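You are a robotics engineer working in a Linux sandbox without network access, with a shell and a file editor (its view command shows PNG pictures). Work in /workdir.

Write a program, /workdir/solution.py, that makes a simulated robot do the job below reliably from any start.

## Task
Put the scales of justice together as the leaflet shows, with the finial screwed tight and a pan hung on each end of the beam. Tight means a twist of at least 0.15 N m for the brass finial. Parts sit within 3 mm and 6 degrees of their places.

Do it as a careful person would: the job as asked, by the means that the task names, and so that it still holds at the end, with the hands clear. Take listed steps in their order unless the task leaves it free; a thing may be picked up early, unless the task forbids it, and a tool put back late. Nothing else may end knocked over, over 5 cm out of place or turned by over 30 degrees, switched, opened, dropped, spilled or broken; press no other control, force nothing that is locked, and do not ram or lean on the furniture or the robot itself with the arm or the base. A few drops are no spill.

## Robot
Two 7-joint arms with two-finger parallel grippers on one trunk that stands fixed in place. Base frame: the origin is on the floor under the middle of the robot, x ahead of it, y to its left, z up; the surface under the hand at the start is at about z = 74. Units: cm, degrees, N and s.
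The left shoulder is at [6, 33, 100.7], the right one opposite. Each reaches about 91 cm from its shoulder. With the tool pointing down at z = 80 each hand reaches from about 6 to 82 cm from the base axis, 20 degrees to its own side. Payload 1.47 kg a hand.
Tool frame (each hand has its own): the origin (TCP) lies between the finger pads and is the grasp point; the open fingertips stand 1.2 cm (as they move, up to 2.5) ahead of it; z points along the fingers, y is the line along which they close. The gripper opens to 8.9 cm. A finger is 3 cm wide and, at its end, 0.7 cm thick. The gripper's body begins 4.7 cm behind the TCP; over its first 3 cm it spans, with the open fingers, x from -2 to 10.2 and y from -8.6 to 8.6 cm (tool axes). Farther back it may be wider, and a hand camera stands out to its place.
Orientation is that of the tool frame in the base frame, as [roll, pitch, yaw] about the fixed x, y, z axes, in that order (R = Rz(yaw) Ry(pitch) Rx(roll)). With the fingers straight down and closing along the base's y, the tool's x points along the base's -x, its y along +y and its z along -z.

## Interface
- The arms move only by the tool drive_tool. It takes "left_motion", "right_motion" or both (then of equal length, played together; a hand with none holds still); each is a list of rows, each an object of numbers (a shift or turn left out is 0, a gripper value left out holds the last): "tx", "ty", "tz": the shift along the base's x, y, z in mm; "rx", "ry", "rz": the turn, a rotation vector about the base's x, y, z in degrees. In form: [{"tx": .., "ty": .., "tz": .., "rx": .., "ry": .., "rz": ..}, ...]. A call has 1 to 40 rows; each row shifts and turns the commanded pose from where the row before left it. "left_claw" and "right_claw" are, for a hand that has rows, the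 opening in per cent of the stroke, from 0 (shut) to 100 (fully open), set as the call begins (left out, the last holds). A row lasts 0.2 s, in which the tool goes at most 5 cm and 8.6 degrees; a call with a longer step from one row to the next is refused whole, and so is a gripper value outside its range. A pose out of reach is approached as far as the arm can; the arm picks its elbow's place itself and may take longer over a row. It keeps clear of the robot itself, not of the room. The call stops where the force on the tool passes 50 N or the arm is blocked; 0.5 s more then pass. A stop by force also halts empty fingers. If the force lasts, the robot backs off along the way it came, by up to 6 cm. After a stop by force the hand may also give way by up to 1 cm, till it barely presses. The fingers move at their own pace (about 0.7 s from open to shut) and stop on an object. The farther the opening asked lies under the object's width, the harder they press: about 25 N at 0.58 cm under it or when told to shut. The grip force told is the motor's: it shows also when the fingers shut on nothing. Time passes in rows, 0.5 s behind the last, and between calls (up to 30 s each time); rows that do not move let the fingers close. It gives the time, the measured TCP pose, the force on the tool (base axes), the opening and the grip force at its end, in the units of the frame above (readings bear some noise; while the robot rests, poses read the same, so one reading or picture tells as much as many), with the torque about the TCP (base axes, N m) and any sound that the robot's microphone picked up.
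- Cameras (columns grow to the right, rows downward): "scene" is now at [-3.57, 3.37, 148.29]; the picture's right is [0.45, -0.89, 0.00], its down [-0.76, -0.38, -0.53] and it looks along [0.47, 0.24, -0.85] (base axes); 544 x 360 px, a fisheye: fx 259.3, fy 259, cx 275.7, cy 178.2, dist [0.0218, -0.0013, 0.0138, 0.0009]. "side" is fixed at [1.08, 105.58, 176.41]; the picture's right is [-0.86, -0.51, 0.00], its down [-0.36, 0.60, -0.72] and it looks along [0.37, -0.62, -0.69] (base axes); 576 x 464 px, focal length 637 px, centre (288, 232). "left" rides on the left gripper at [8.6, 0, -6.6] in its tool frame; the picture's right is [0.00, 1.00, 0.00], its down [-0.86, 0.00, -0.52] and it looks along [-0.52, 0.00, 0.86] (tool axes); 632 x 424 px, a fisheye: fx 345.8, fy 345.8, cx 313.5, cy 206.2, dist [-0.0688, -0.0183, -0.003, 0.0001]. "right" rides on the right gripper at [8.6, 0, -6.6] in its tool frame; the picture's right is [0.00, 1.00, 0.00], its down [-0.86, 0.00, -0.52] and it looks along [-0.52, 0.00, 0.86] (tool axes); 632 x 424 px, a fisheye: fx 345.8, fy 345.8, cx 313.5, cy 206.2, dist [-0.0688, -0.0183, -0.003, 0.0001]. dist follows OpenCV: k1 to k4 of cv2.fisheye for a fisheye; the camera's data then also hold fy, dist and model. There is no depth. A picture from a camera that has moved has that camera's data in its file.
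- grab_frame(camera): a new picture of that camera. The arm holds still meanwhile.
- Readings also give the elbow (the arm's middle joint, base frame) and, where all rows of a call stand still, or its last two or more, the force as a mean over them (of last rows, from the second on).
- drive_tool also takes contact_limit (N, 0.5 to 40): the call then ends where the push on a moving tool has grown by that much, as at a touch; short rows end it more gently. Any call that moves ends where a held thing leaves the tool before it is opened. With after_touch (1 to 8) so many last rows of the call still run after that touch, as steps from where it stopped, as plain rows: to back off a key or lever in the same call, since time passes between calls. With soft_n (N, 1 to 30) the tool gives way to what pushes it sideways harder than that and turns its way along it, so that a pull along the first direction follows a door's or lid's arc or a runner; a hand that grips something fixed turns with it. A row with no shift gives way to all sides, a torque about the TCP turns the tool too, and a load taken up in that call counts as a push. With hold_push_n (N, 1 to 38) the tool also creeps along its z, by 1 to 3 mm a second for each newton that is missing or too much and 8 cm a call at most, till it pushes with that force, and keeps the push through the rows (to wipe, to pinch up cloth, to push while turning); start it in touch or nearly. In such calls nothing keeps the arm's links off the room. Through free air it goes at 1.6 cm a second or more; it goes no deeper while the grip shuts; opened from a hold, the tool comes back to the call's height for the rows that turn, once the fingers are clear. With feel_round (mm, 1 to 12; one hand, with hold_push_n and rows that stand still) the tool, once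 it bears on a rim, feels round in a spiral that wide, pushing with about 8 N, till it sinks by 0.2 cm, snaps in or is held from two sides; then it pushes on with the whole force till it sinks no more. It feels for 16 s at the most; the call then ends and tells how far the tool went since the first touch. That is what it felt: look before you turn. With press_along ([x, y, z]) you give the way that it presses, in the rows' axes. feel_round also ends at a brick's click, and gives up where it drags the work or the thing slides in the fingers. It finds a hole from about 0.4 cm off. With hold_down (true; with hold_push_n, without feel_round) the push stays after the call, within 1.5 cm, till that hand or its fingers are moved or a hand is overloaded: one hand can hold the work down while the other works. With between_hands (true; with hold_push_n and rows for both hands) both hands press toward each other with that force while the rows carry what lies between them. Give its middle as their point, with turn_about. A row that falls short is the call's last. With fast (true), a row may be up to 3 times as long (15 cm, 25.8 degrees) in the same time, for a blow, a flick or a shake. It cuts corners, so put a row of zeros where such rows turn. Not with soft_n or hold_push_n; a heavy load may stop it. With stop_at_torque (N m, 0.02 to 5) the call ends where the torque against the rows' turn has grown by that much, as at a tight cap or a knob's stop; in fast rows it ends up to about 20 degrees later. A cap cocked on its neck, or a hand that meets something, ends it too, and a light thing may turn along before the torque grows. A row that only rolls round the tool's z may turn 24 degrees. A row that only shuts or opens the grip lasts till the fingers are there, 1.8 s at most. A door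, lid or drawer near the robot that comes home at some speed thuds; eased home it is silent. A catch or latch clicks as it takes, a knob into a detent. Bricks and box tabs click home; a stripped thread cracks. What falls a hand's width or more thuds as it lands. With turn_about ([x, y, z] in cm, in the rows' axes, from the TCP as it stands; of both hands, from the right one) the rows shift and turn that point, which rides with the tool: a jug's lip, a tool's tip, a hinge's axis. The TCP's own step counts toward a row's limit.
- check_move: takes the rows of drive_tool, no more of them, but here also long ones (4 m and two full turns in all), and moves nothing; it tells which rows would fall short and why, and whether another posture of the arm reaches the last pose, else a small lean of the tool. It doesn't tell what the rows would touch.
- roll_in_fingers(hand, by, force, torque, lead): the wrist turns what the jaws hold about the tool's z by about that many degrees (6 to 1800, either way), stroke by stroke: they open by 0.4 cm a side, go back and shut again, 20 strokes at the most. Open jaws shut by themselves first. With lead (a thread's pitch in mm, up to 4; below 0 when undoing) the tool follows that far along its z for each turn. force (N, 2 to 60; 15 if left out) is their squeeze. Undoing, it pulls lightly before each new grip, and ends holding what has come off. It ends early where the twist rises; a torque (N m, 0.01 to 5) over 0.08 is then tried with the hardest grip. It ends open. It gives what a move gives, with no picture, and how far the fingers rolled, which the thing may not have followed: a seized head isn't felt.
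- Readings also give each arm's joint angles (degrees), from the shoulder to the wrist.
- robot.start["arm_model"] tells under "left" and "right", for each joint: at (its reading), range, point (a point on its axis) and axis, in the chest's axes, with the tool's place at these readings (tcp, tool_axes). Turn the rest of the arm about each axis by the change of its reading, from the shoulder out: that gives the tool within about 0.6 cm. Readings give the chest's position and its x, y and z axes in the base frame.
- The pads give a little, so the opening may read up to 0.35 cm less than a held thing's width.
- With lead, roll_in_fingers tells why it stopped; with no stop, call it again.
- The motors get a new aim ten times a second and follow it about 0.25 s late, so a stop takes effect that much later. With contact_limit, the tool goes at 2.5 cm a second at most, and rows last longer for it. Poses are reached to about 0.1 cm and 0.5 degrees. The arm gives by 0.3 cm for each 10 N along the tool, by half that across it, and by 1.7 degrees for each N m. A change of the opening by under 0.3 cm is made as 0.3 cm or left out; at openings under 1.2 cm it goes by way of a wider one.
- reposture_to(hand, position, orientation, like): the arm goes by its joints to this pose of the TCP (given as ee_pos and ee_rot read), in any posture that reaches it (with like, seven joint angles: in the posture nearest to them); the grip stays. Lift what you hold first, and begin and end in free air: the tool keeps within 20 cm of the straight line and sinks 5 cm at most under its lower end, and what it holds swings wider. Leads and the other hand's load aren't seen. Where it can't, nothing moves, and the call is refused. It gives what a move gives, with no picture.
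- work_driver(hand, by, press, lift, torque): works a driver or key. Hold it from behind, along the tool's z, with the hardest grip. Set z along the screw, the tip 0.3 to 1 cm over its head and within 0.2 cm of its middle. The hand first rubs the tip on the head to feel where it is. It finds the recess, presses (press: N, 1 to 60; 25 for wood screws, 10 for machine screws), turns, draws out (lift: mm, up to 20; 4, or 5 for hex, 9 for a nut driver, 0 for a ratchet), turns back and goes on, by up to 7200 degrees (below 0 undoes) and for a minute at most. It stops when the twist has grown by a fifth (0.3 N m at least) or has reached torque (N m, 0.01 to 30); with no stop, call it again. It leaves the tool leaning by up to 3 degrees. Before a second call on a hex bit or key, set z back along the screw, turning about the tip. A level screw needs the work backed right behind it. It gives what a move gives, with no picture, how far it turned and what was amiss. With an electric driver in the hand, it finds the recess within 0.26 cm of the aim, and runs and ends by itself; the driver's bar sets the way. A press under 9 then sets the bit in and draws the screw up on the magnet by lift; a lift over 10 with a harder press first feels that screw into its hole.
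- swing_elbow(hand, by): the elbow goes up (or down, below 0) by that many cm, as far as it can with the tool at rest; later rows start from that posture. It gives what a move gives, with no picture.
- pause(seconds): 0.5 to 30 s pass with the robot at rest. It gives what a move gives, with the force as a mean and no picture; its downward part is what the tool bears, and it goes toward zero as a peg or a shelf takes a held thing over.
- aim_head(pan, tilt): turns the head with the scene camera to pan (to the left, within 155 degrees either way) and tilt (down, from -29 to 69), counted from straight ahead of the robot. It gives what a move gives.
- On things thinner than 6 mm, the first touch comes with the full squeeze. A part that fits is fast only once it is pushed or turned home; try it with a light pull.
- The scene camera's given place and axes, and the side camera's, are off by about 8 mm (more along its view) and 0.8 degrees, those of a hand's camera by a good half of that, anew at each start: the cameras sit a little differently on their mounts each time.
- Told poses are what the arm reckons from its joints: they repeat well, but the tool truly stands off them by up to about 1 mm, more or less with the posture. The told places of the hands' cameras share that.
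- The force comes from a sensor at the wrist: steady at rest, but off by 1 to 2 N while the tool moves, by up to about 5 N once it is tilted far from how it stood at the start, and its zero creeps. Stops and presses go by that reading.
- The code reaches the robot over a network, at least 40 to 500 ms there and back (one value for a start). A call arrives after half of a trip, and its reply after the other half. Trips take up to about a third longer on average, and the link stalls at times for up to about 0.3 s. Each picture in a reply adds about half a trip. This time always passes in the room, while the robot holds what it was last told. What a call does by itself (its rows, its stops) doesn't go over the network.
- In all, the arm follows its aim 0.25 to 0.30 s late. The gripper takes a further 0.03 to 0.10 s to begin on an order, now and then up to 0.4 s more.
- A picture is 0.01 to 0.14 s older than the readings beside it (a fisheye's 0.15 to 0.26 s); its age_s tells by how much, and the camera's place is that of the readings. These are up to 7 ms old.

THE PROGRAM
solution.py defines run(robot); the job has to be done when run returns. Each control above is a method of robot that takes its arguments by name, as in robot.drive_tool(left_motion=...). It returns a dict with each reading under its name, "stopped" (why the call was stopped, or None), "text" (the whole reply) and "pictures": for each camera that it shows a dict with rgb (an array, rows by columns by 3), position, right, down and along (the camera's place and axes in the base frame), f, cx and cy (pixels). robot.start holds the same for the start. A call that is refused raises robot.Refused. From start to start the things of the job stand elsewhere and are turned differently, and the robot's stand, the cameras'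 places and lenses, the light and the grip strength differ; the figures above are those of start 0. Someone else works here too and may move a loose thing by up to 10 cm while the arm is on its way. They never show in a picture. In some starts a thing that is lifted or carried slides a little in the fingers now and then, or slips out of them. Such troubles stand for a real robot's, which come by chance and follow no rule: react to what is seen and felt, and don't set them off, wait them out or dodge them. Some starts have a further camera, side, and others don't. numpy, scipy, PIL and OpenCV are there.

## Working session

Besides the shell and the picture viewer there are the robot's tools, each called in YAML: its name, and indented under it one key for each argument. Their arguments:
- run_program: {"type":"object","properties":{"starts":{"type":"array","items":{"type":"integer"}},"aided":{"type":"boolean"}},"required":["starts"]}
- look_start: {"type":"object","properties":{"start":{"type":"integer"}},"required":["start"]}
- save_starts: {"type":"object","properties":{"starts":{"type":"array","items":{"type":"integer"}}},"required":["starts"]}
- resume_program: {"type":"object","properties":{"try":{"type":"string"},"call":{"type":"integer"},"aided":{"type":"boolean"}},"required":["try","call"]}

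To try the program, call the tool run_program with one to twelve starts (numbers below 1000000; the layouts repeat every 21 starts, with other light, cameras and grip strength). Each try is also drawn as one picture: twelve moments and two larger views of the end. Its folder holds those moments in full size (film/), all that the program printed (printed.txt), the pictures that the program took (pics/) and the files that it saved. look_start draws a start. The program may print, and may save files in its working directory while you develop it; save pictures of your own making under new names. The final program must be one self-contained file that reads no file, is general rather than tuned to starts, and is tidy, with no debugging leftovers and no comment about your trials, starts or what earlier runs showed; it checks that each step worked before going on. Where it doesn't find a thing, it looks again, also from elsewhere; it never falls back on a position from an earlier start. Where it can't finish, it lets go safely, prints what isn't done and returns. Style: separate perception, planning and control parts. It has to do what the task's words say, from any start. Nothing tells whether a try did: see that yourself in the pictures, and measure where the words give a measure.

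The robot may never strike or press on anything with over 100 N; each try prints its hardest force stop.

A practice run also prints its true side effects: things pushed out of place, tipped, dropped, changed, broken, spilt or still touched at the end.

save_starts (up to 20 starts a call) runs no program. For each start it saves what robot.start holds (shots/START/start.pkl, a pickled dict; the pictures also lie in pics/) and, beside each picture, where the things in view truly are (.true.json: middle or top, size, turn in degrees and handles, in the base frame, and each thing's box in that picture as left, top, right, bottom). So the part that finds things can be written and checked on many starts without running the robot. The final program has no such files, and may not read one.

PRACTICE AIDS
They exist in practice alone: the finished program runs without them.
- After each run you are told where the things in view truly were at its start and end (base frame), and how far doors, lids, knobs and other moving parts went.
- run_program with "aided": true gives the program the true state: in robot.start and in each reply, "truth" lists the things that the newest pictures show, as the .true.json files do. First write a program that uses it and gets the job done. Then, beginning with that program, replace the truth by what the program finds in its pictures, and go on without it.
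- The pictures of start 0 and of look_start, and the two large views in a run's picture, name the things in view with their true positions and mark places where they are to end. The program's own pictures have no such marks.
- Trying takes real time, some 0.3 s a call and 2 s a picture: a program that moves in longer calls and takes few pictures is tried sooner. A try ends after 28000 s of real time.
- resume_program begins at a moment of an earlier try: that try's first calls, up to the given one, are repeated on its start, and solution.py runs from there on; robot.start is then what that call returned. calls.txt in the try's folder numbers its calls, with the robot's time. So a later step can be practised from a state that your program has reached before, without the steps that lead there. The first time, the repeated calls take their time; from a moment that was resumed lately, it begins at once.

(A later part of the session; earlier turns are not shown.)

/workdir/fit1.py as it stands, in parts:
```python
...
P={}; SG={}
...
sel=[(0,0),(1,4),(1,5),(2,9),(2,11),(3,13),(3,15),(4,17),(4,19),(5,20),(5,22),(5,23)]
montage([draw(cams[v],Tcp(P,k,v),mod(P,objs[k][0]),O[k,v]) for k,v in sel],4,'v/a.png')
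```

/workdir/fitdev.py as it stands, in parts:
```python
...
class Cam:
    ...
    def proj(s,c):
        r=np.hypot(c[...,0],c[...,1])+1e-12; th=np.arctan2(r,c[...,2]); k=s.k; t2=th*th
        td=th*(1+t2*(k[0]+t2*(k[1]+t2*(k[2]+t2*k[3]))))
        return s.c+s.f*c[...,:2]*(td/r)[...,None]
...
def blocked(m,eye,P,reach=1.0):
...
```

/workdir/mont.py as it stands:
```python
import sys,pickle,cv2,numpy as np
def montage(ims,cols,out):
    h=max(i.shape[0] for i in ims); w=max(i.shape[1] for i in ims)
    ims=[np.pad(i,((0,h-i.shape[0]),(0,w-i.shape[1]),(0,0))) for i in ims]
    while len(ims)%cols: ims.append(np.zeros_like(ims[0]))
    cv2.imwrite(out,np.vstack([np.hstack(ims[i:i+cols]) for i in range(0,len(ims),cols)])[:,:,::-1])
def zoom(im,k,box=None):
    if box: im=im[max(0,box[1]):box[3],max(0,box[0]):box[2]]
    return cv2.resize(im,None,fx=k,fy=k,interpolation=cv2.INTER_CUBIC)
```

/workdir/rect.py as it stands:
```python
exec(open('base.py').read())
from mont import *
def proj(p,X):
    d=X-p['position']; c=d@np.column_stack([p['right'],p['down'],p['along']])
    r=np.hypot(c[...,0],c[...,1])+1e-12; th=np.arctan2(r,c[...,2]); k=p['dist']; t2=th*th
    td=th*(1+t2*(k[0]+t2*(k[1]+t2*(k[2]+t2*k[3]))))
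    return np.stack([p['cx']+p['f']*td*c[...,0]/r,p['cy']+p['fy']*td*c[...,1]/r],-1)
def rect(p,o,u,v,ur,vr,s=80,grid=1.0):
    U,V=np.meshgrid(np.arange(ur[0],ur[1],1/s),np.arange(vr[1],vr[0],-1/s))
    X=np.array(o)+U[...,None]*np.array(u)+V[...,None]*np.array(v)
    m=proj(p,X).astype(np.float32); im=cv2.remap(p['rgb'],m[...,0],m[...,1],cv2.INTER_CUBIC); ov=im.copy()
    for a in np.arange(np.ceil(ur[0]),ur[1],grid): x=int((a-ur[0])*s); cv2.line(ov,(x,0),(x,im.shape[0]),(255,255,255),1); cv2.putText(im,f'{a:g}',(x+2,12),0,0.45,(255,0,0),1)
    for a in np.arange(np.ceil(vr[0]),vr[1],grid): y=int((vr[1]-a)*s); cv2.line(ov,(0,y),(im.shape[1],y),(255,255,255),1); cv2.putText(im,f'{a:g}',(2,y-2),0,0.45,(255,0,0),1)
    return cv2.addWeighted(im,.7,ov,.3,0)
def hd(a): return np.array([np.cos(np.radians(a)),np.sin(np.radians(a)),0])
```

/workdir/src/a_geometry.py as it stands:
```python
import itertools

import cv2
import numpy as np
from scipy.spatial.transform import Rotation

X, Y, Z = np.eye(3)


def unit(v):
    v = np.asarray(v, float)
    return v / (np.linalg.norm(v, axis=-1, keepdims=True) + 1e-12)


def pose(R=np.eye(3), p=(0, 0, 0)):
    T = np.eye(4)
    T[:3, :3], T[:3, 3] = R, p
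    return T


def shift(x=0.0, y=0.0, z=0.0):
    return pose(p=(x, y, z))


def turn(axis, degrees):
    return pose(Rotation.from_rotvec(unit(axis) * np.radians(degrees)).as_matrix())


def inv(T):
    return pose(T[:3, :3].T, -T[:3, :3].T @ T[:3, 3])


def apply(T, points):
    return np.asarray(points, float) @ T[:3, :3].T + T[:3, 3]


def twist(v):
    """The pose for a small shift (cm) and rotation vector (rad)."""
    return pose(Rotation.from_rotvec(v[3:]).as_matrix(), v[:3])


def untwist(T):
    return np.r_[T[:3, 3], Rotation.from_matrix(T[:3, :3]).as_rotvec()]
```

```bash
cd /workdir && cat > src/b_shapes.py <<'EOF'
# ---------------------------------------------------------------------------
# Shapes of the parts (cm; each has its origin in the middle of its underside)
# ---------------------------------------------------------------------------

STEP_TOP = 2.95          # upper step of the plinth
ROD_TOP = 14.8           # shoulder between the flat rod and its threaded stud
STUD_TOP = 16.4
COLUMN_HEIGHT = 11.0
BEAM_HEIGHT = 0.87
PIN_SPAN = 8.5           # from the middle of the beam to a pin
PIN_TOP = 2.5
BOSS_BOTTOM, BOSS_TOP = 7.5, 8.6
FINIAL_DRUM, FINIAL_HEIGHT = 1.7, 3.8


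def circle(count):
    angle = np.arange(count) * 2 * np.pi / max(count, 1)
    return np.c_[np.cos(angle), np.sin(angle), np.zeros(count)]


def segment(a, b, count):
    """Sample points on a straight edge and its direction at each."""
    a, b = np.array(a, float), np.array(b, float)
    steps = (np.arange(count)[:, None] + 1) / (count + 1)
    return a + steps * (b - a), np.tile(unit(b - a), (count, 1))


def joined(edges):
    return np.vstack([p for p, _ in edges]), np.vstack([t for _, t in edges])


class Prism:
    """An upright convex prism; samples are per long, short and upright edge."""

    def __init__(self, outline, low, high, samples=(0, 0, 0)):
        outline = np.array(outline, float)
        following = np.roll(outline, -1, axis=0)
        side = unit(following - outline)
        normals = np.c_[side[:, 1], -side[:, 0], np.zeros(len(side))]
        self.normals = np.vstack([normals, Z, -Z])
        self.offsets = np.r_[(normals[:, :2] * outline).sum(1), high, -low]
        self.corners = np.array([(*p, z) for p in outline for z in (low, high)])
        edges = []
        for i, (a, b) in enumerate(zip(outline, following)):
            edges += [segment((*a, z), (*b, z), samples[i % 2]) for z in (low, high)]
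            edges.append(segment((*a, low), (*a, high), samples[2]))
        self.edges = joined(edges)

    def contour(self, eye):
        return self.edges


def rectangle(length, width):
    return np.array([(-1, -1), (1, -1), (1, 1), (-1, 1)]) * (length / 2, width / 2)


class Cone:
    """A cone frustum; samples are per side line, rims per end circle."""

    def __init__(self, a, b, radius_a, radius_b, samples=0, rims=(0, 0)):
        self.a, self.b = np.array(a, float), np.array(b, float)
        self.radii, self.samples = (radius_a, radius_b), samples
        w = unit(self.b - self.a)
        u = unit(np.cross(w, X if abs(w[0]) < 0.9 else Y))
        self.axes = np.array([u, np.cross(w, u), w])
        self.slope = (radius_b - radius_a) / np.linalg.norm(self.b - self.a)
        spokes = circle(16) @ self.axes
        normals = unit(spokes - self.slope * w)
        self.normals = np.vstack([normals, w, -w])
        self.offsets = np.r_[(normals * (self.a + 0.98 * radius_a * spokes)).sum(1), w @ self.b, -w @ self.a]
        self.corners = np.vstack([self.a + radius_a * spokes, self.b + radius_b * spokes])
        rings = [circle(count) @ self.axes for count in rims]
        self.rims = (np.vstack([self.a + radius_a * rings[0], self.b + radius_b * rings[1]]),
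                     np.cross(w, np.vstack(rings)))

    def contour(self, eye):
        x, y, h = self.axes @ (eye - self.a)
        cosine = (self.radii[0] + self.slope * h) / (np.hypot(x, y) + 1e-9)
        edges = [self.rims]
        if abs(cosine) < 0.95:
            for angle in np.arctan2(y, x) + np.array([1, -1]) * np.arccos(cosine):
                spoke = np.cos(angle) * self.axes[0] + np.sin(angle) * self.axes[1]
                edges.append(segment(self.a + self.radii[0] * spoke, self.b + self.radii[1] * spoke, self.samples))
        return joined(edges)


def drum(low, high, radius_low, radius_high, samples=0, rims=(0, 0), x=0.0):
    return Cone((x, 0, low), (x, 0, high), radius_low, radius_high, samples, rims)


def round_hole(radius, z, count):
    return radius * circle(count) + z * Z, np.cross(Z, circle(count))


def slot_hole(length, width, z):
    corners = rectangle(length, width)
    return joined([segment((*corners[i], z), (*corners[(i + 1) % 4], z), (8, 4)[i % 2]) for i in range(4)])


class Shape:
    """A union of convex solids, with the outlines of the holes in them."""

    def __init__(self, solids, holes=()):
        self.solids, self.holes = solids, list(holes)
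        self.corners = np.vstack([solid.corners for solid in solids])
        self.middle = (self.corners.min(0) + self.corners.max(0)) / 2
        self.radius = np.linalg.norm(self.corners - self.middle, axis=1).max()

    def contour(self, eye):
        return joined([solid.contour(eye) for solid in self.solids] + self.holes)

    def hides(self, eye, points):
        """Which points the shape covers, seen from the eye."""
        hidden = np.zeros(len(points), bool)
        for solid in self.solids:
            rate = (points - eye) @ solid.normals.T
            rate[np.abs(rate) < 1e-9] = 1e-9
            crossing = (solid.offsets - 0.01 - solid.normals @ eye) / rate
            enter = np.where(rate < 0, crossing, 0).max(1)
            leave = np.where(rate > 0, crossing, 1).min(1)
            hidden |= enter < np.minimum(leave, 1)
        return hidden

    def distance(self, points):
        """A lower bound on each point's distance from the shape."""
        return np.min([(points @ s.normals.T - s.offsets).max(-1) for s in self.solids], axis=0)


def beam_half(side):
    x = side * PIN_SPAN
    arm = side * np.array([(1.45, -0.65), (8.3, -0.38), (8.3, 0.38), (1.45, 0.65)])
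    return [Prism(arm, 0, BEAM_HEIGHT, (20, 0, 0)),
            drum(0, BEAM_HEIGHT, 0.61, 0.61, 2, (20, 20), x),
            drum(BEAM_HEIGHT, 2.1, 0.2, 0.2, 5, x=x),
            drum(2.1, PIN_TOP, 0.2, 0.08, 1, (0, 4), x)]


SHAPES = {
    "plinth": Shape([Prism(rectangle(13.57, 8.93), 0, 1.93, (36, 24, 4)),
                     Prism(rectangle(8.94, 5.94), 1.93, STEP_TOP, (24, 16, 1)),
                     Prism(rectangle(1.0, 0.49), STEP_TOP, ROD_TOP, (4, 2, 36)),
                     drum(ROD_TOP, STUD_TOP, 0.225, 0.225, 6, (0, 10))]),
    "column": Shape([drum(0, 0.53, 1.97, 1.97, 1, (48, 48)),
                     drum(0.53, 1.2, 1.97, 1.27, 2),
                     drum(1.2, 8.9, 1.275, 1.275, 24),
                     drum(8.9, 9.5, 1.15, 1.15, 1),
                     drum(9.5, 10.43, 1.15, 1.645, 2),
                     drum(10.43, COLUMN_HEIGHT, 1.645, 1.645, 2, (48, 48))],
                    [round_hole(0.57, COLUMN_HEIGHT, 20), round_hole(0.57, 0, 20)]),
    "beam": Shape([Prism(rectangle(2.92, 1.95), 0, BEAM_HEIGHT, (10, 7, 2))] + beam_half(1) + beam_half(-1),
                  [slot_hole(1.02, 0.52, BEAM_HEIGHT), slot_hole(1.02, 0.52, 0)]),
    "finial": Shape([drum(0, FINIAL_DRUM, 1.225, 1.225, 10, (40, 40)),
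                     drum(FINIAL_DRUM, 2.1, 0.9, 0.55),
                     drum(2.1, 2.74, 0.58, 0.9, 3),
                     drum(2.74, 3.4, 0.9, 0.51, 3),
                     drum(3.4, 3.84, 0.51, 0.05, 2)],
                    [round_hole(0.26, 0, 10)]),
    "pan": Shape([drum(0, 0.84, 2.4, 3.4, 0, (0, 80)),
                  drum(BOSS_BOTTOM, BOSS_TOP, 1.09, 1.09, 4, (36, 36))]
                 + [Cone((0, side * 3.23, 0.84), (0, side * 1.09, 7.9), 0.118, 0.118, 20) for side in (1, -1)],
                 [round_hole(0.29, BOSS_TOP, 14)]),
}
EOF
cat > t.py <<'EOF'
exec(open('rect.py').read())
L=pickle.load(open('runs/004_start1/log.pkl','rb')); Z=[0,0,1]
def fix(p,m):
    R=np.column_stack([p['right'],p['down'],p['along']]); p=dict(p); p['position']=p['position']+R@m[:3]; R=R@Rot.from_rotvec(np.radians(m[3:])).as_matrix(); p['right'],p['down'],p['along']=R.T; return p
m=np.array([0.328,0.653,0.675,0.069,0.365,-0.329])
ims=[]
for i in (26,30,34):
    p=fix(L[i],m); o,R=p['other']; ims.append(rect(p,o+R[:,0]*1.5,R[:,1],-R[:,2],(-10,10),(-4,18),s=36))
for i in (36,37,38):
    p=fix(L[i],m); o,R=p['other']; ims.append(rect(p,o-R[:,1]*(p['w']/2+0.3),R[:,0],-R[:,2],(-8,12),(-4,18),s=36))
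montage(ims,3,'v/a.png')
EOF
python3 t.py
```

```text
(no output)
```

View /workdir/v/a.png

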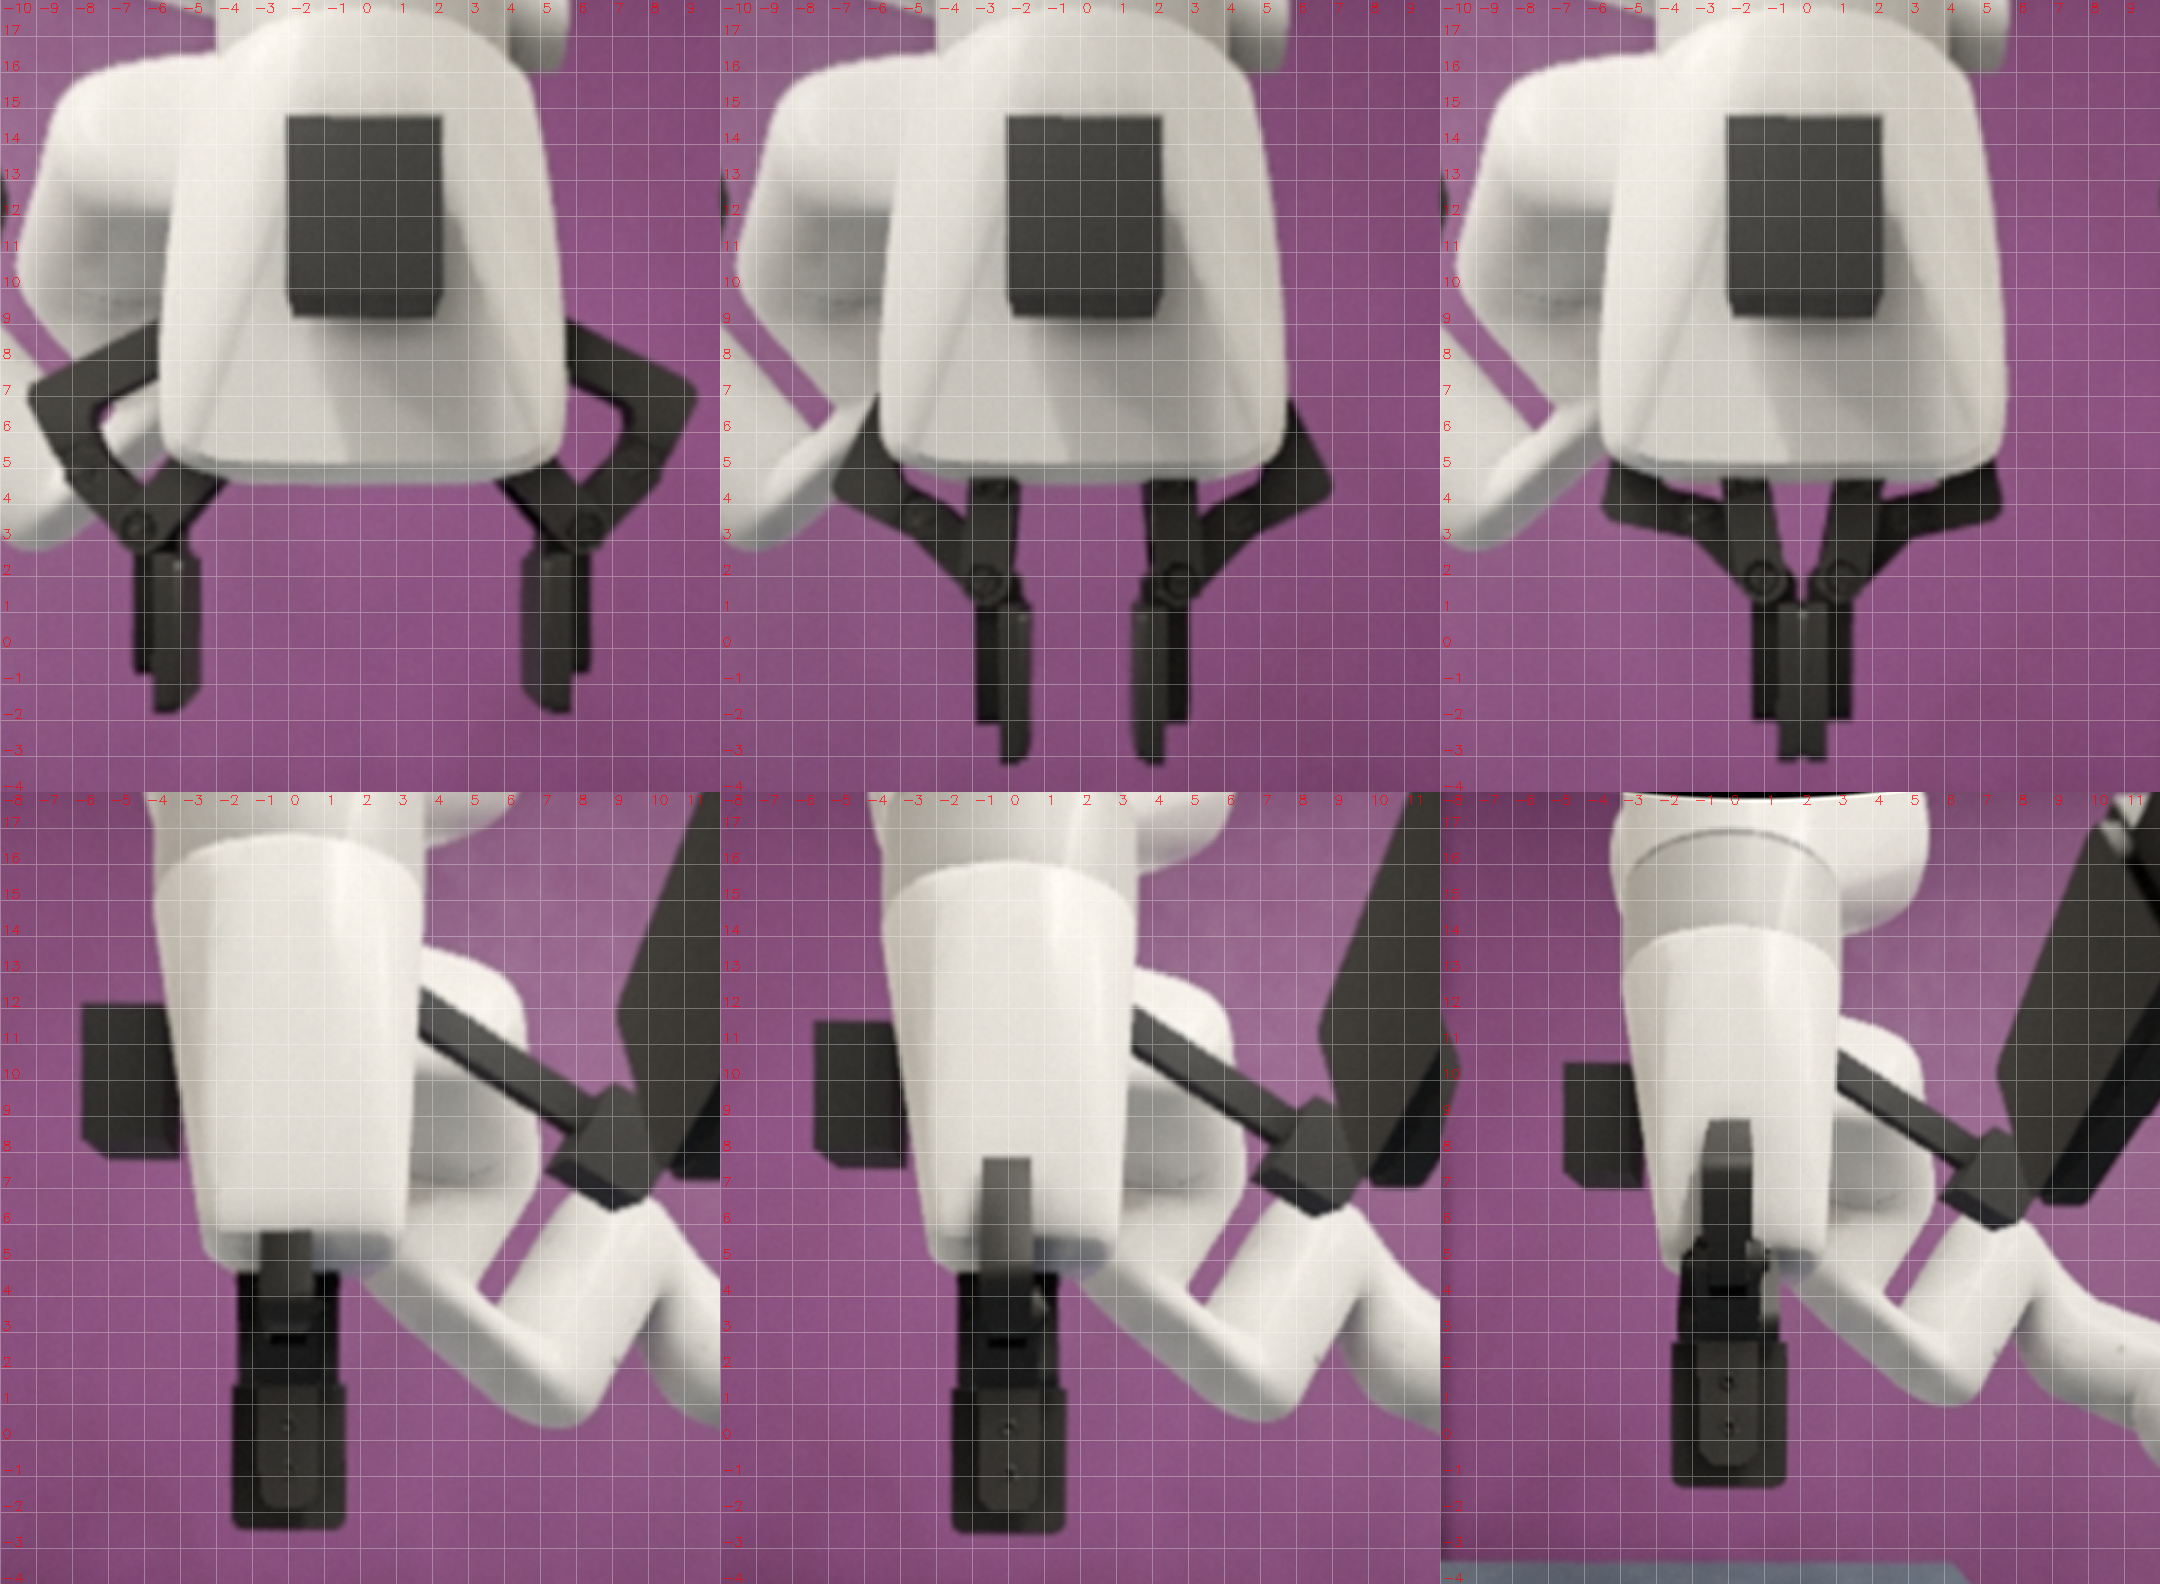

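```bash
cd /workdir && cat > fit2.py <<'EOF'
src=open('fit1.py').read().replace("montage([draw","if 0: montage([draw"); import sys; sys.argv=['','0.001']
import io,contextlib
with contextlib.redirect_stdout(io.StringIO()): exec(src)
from scipy.spatial.transform import Rotation
def tool(p): return pose(p['tcp'][1],p['tcp'][0])
def fingers(d,w):
    tip=d['tip']-5.47+np.sqrt(5.47**2-((w-1.9)/2)**2); m=[]
    for s in(1,-1):
        y0=w/2+d['gap']; y1=y0+d['th']; a=d['hw']
        m.append(Prism(s*np.array([(-a,y0),(a,y0),(a,y1),(-a,y1)]),tip-3.9,tip,(8,3,10)))
        m.append(Prism(s*np.array([(-d['bw'],y1),(d['bw'],y1),(d['bw'],y1+d['bt']),(-d['bw'],y1+d['bt'])]),tip-3.9,tip-d['bl'],(0,2,8)))
    return m
d=dict(tip=2.5,gap=0.0,th=0.65,hw=1.55,bw=0.8,bt=0.65,bl=0.55)
ims=[]
for v,w in ((17,8.87),(29,5.27),(31,2.67),(35,0)):
    c=cams[v]; T=inv(c.told@twist(np.array([P['left',i] for i in range(6)])))@tool(L[v]); m=fingers(d,w)
    eye=inv(T)[:3,3]; X3,_=contour(m,eye); uv=c.proj(apply(T,X3[~blocked(m,eye,X3)]))
    im=zoom(c.rgb[250:,60:570],3.5); im=(255*(im/255.)**0.6).astype(np.uint8)
    for a in uv: cv2.circle(im,tuple(((a-[60,250]+.5)*3.5).astype(int).tolist()),2,(255,0,0),-1)
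    ims.append(im[:480])
montage(ims,1,'v/a.png')
EOF
python3 fit2.py
```

```text
(no output)
```

View /workdir/v/a.png

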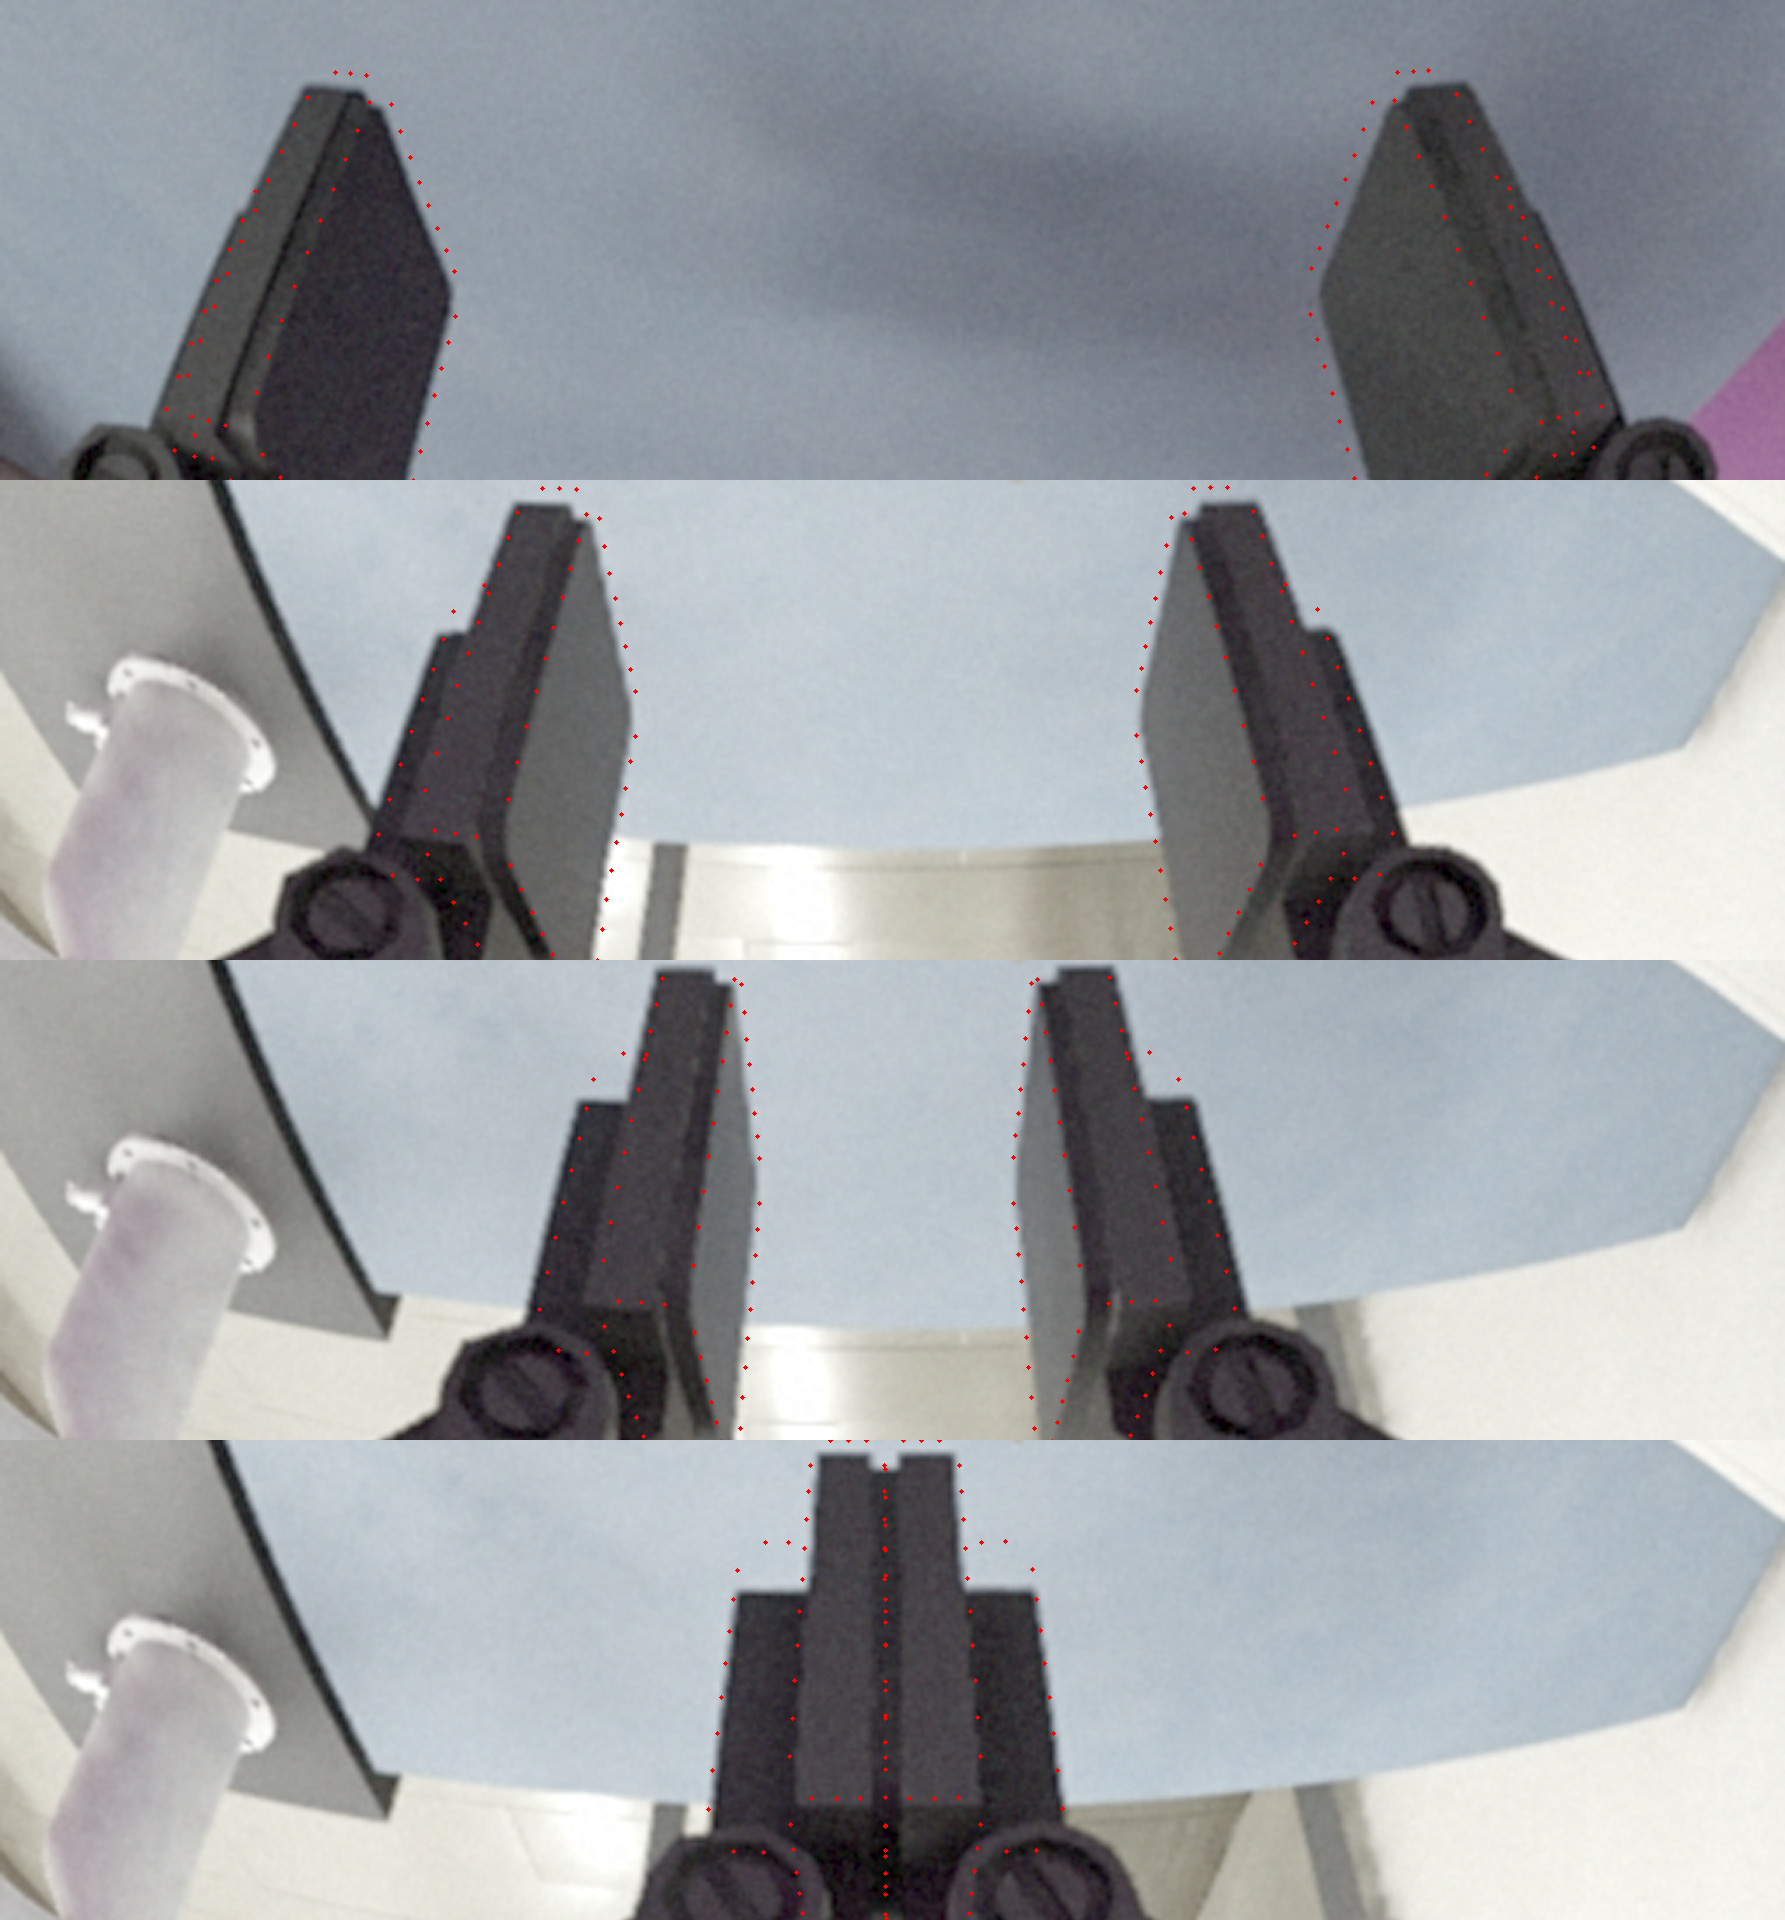

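```bash
cd /workdir && cat > t.py <<'EOF'
exec(open('fitdev.py').read())
L=pickle.load(open('runs/004_start1/log.pkl','rb'))
A=[]
for p in L:
    if p['cam']=='left':
        T=inv(pose(p['tcp'][1],p['tcp'][0]))@Cam(p).told; A.append(T)
A=np.array([untwist(inv(A[0])@T) for T in A]); print(A[:,:3].std(0)*10,np.degrees(A[:,3:].std(0)))
# colour statistics
ims=[]
for s in (0,2,3,5,9,12,14,17):
    d=pickle.load(open(f'shots/{s}/start.pkl','rb'))
    for c in ('scene','right'):
        rgb=cv2.GaussianBlur(d['pictures'][c]['rgb'].astype(np.float32),(0,0),1.0); lg=np.log(rgb+8)
        a=lg[...,1]-lg[...,2]; b=lg[...,0]-lg[...,1]
        m=(lg[...,2]-lg[...,0]>0.08)&(b<0.03)&(rgb.mean(2)>50)
        a0,b0=np.median(a[m]),np.median(b[m]); print(s,c,round(m.mean(),2),np.median(rgb[m],0).round(),round(a0,2),round(b0,2),a[m].std().round(3),b[m].std().round(3))
        v=np.dstack([np.clip(128+(b-b0)*400,0,255),np.clip(128+(a-a0)*400,0,255),0*a+128]).astype(np.uint8)
        ims+= [cv2.resize(d['pictures'][c]['rgb'],(474,318)),cv2.resize(v,(474,318))]
montage(ims,4,'v/a.png')
EOF
python3 t.py
```

```text
[0.129 0.178 0.17 ] [0.05  0.069 0.039]
0 scene 0.18 [149. 160. 172.] -0.07 -0.07 0.015 0.01
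0 right 0.66 [108. 117. 123.] -0.05 -0.07 0.013 0.009
2 scene 0.21 [ 92. 101. 112.] -0.1 -0.09 0.02 0.012
2 right 0.66 [113. 125. 140.] -0.1 -0.1 0.02 0.015
3 scene 0.21 [ 99. 105. 112.] -0.06 -0.06 0.017 0.012
3 right 0.15 [ 98. 104. 108.] -0.03 -0.06 0.012 0.01
5 scene 0.21 [156. 164. 174.] -0.06 -0.04 0.017 0.009
5 right 0.68 [139. 150. 160.] -0.06 -0.07 0.012 0.01
9 scene 0.23 [115. 127. 135.] -0.06 -0.09 0.018 0.011
9 right 0.55 [126. 133. 141.] -0.05 -0.05 0.011 0.01
12 scene 0.05 [ 91.  95. 101.] -0.06 -0.03 0.012 0.011
12 right 0.67 [127. 136. 147.] -0.07 -0.07 0.012 0.009
14 scene 0.2 [120. 123. 134.] -0.08 -0.03 0.02 0.009
14 right 0.62 [123. 135. 149.] -0.09 -0.09 0.016 0.013
17 scene 0.23 [102. 113. 126.] -0.1 -0.1 0.019 0.013
17 right 0.24 [107. 111. 119.] -0.06 -0.03 0.008 0.007
```

View /workdir/v/a.png

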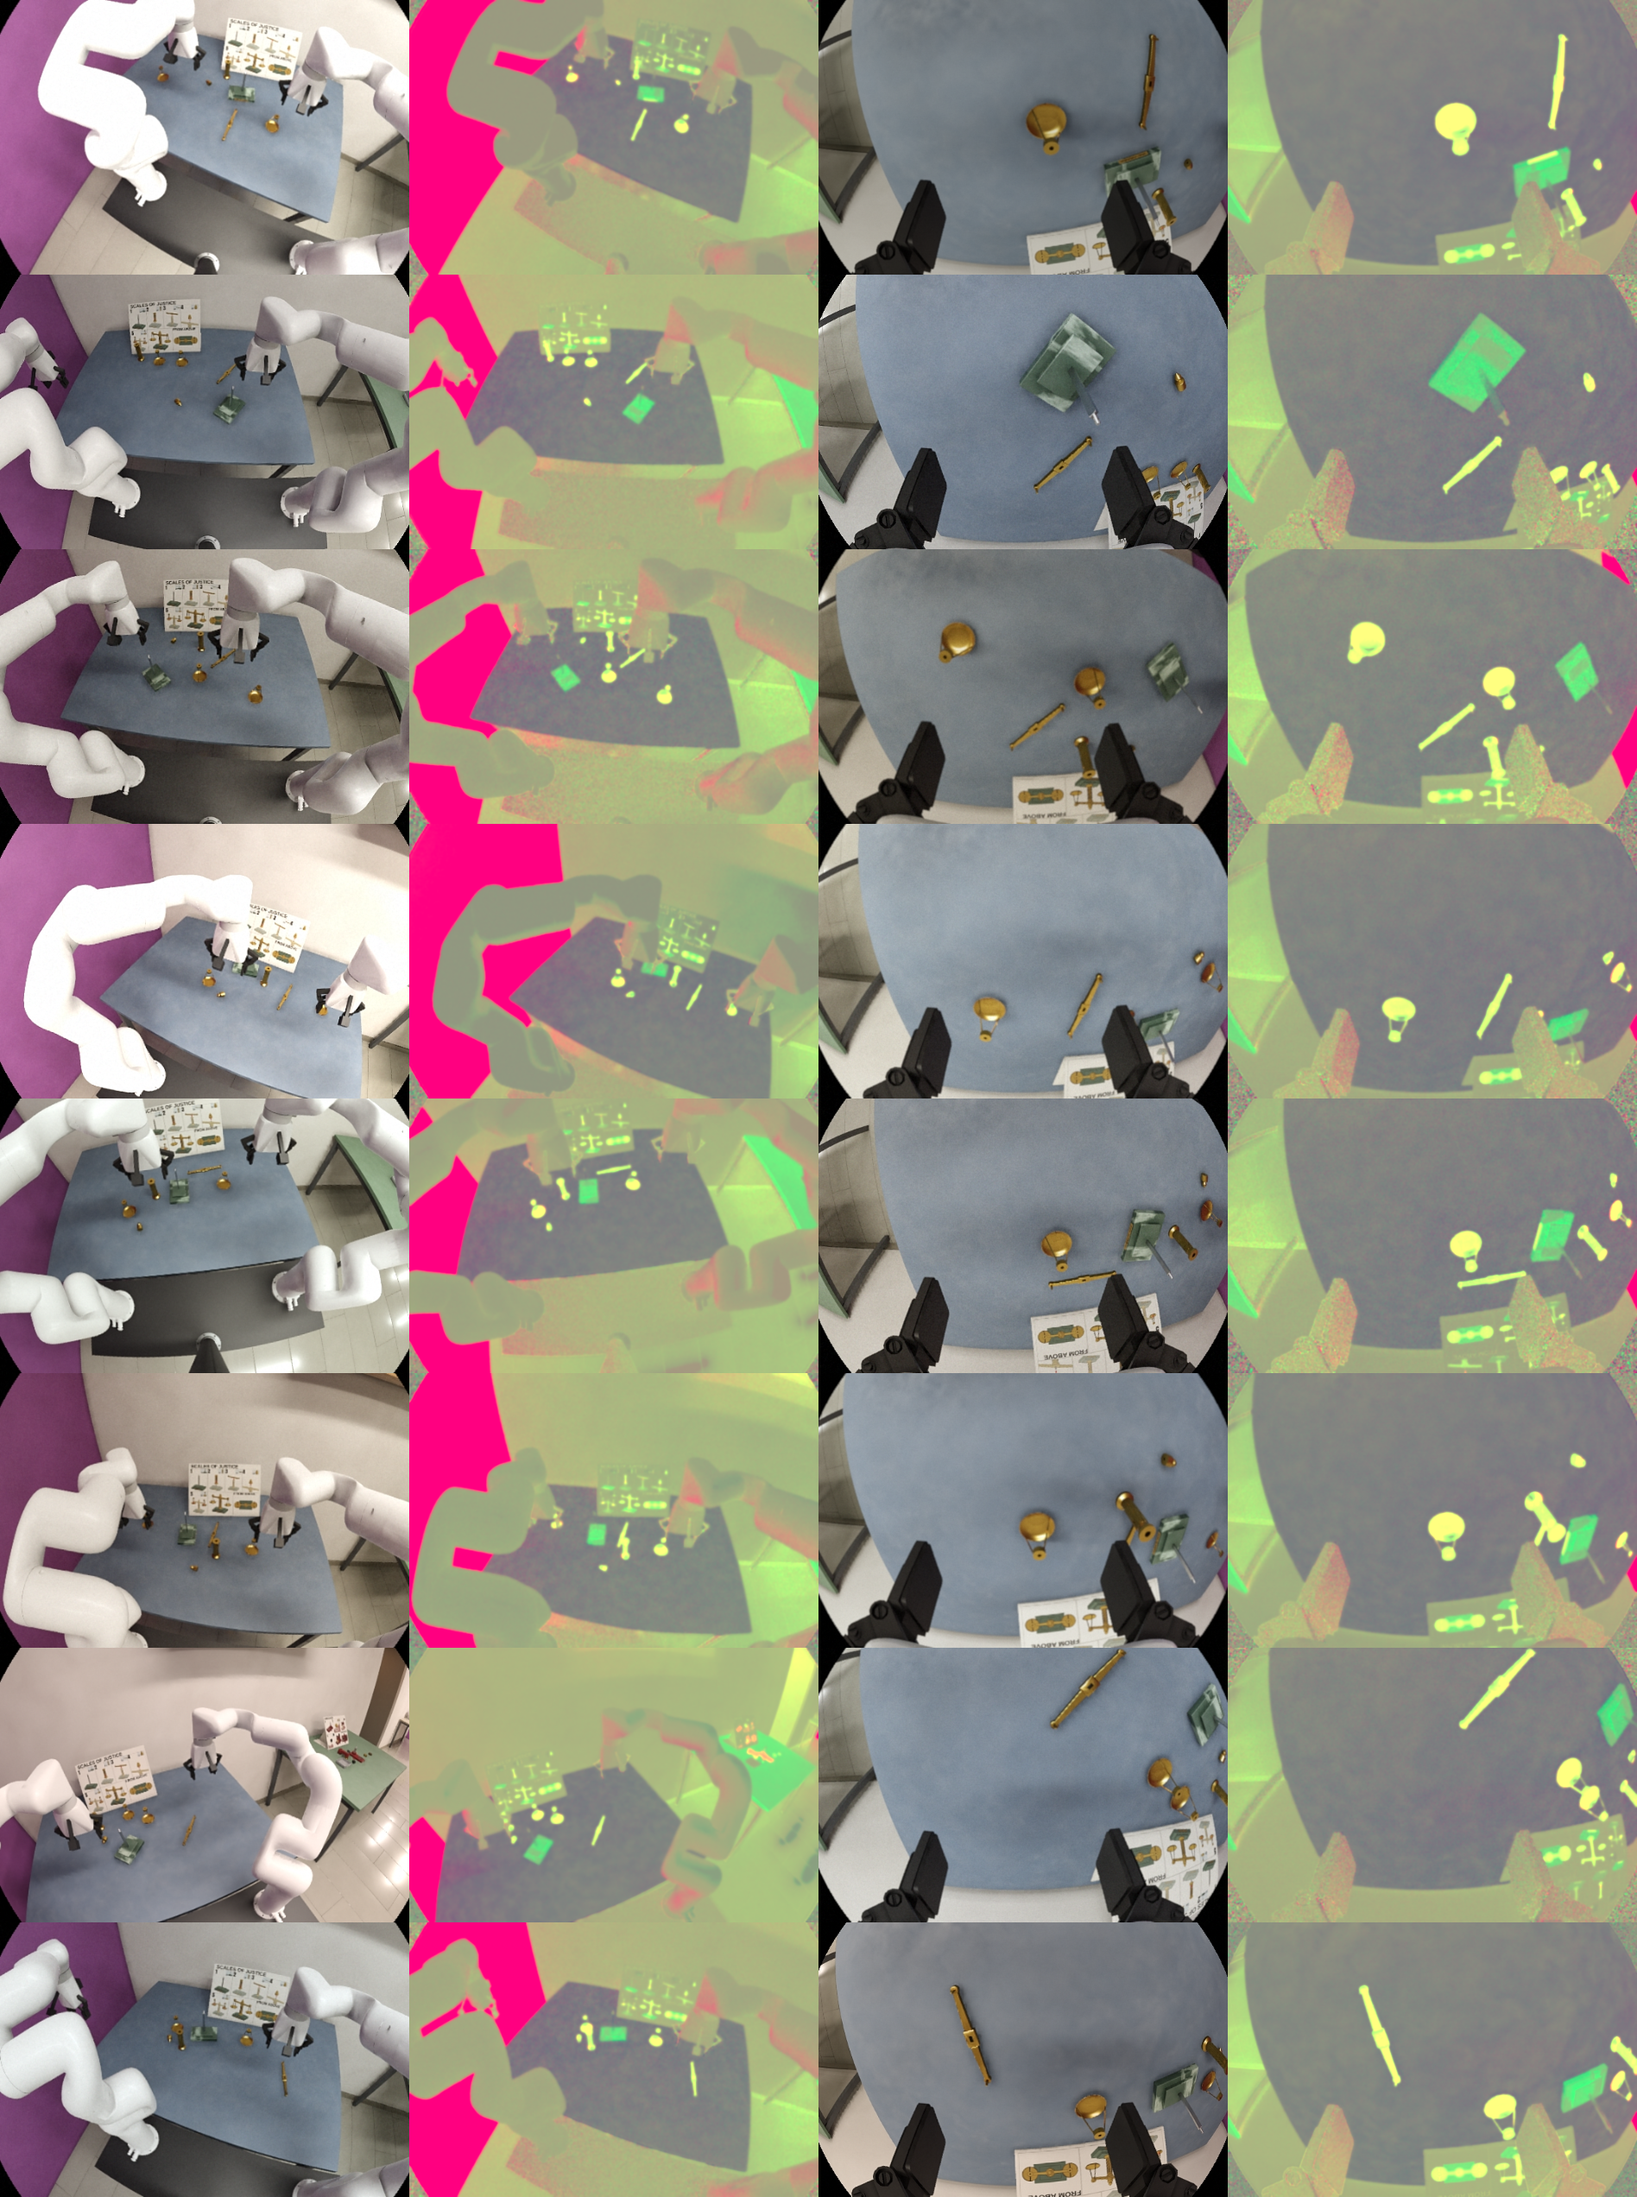

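```bash
cd /workdir && python3 -c "
exec(open('rect.py').read())
ims=[]
for s in range(21):
    d=pickle.load(open(f'shots/{s}/start.pkl','rb')); p=d['pictures']['scene']
    im=rect(p,[0,0,74],[0,-1,0],[1,0,0],(-100,70),(10,130),s=2.8,grid=10); cv2.putText(im,str(s),(5,45),0,0.9,(255,0,0),2); ims.append(im)
montage(ims,4,'v/a.png')
L=pickle.load(open('runs/004_start1/log.pkl','rb'))
montage([zoom(L[6]['rgb'],3,(330,60,632,380)),zoom(L[7]['rgb'],3,(0,100,320,380))],2,'v/b.png')
"
```

```text
(no output)
```

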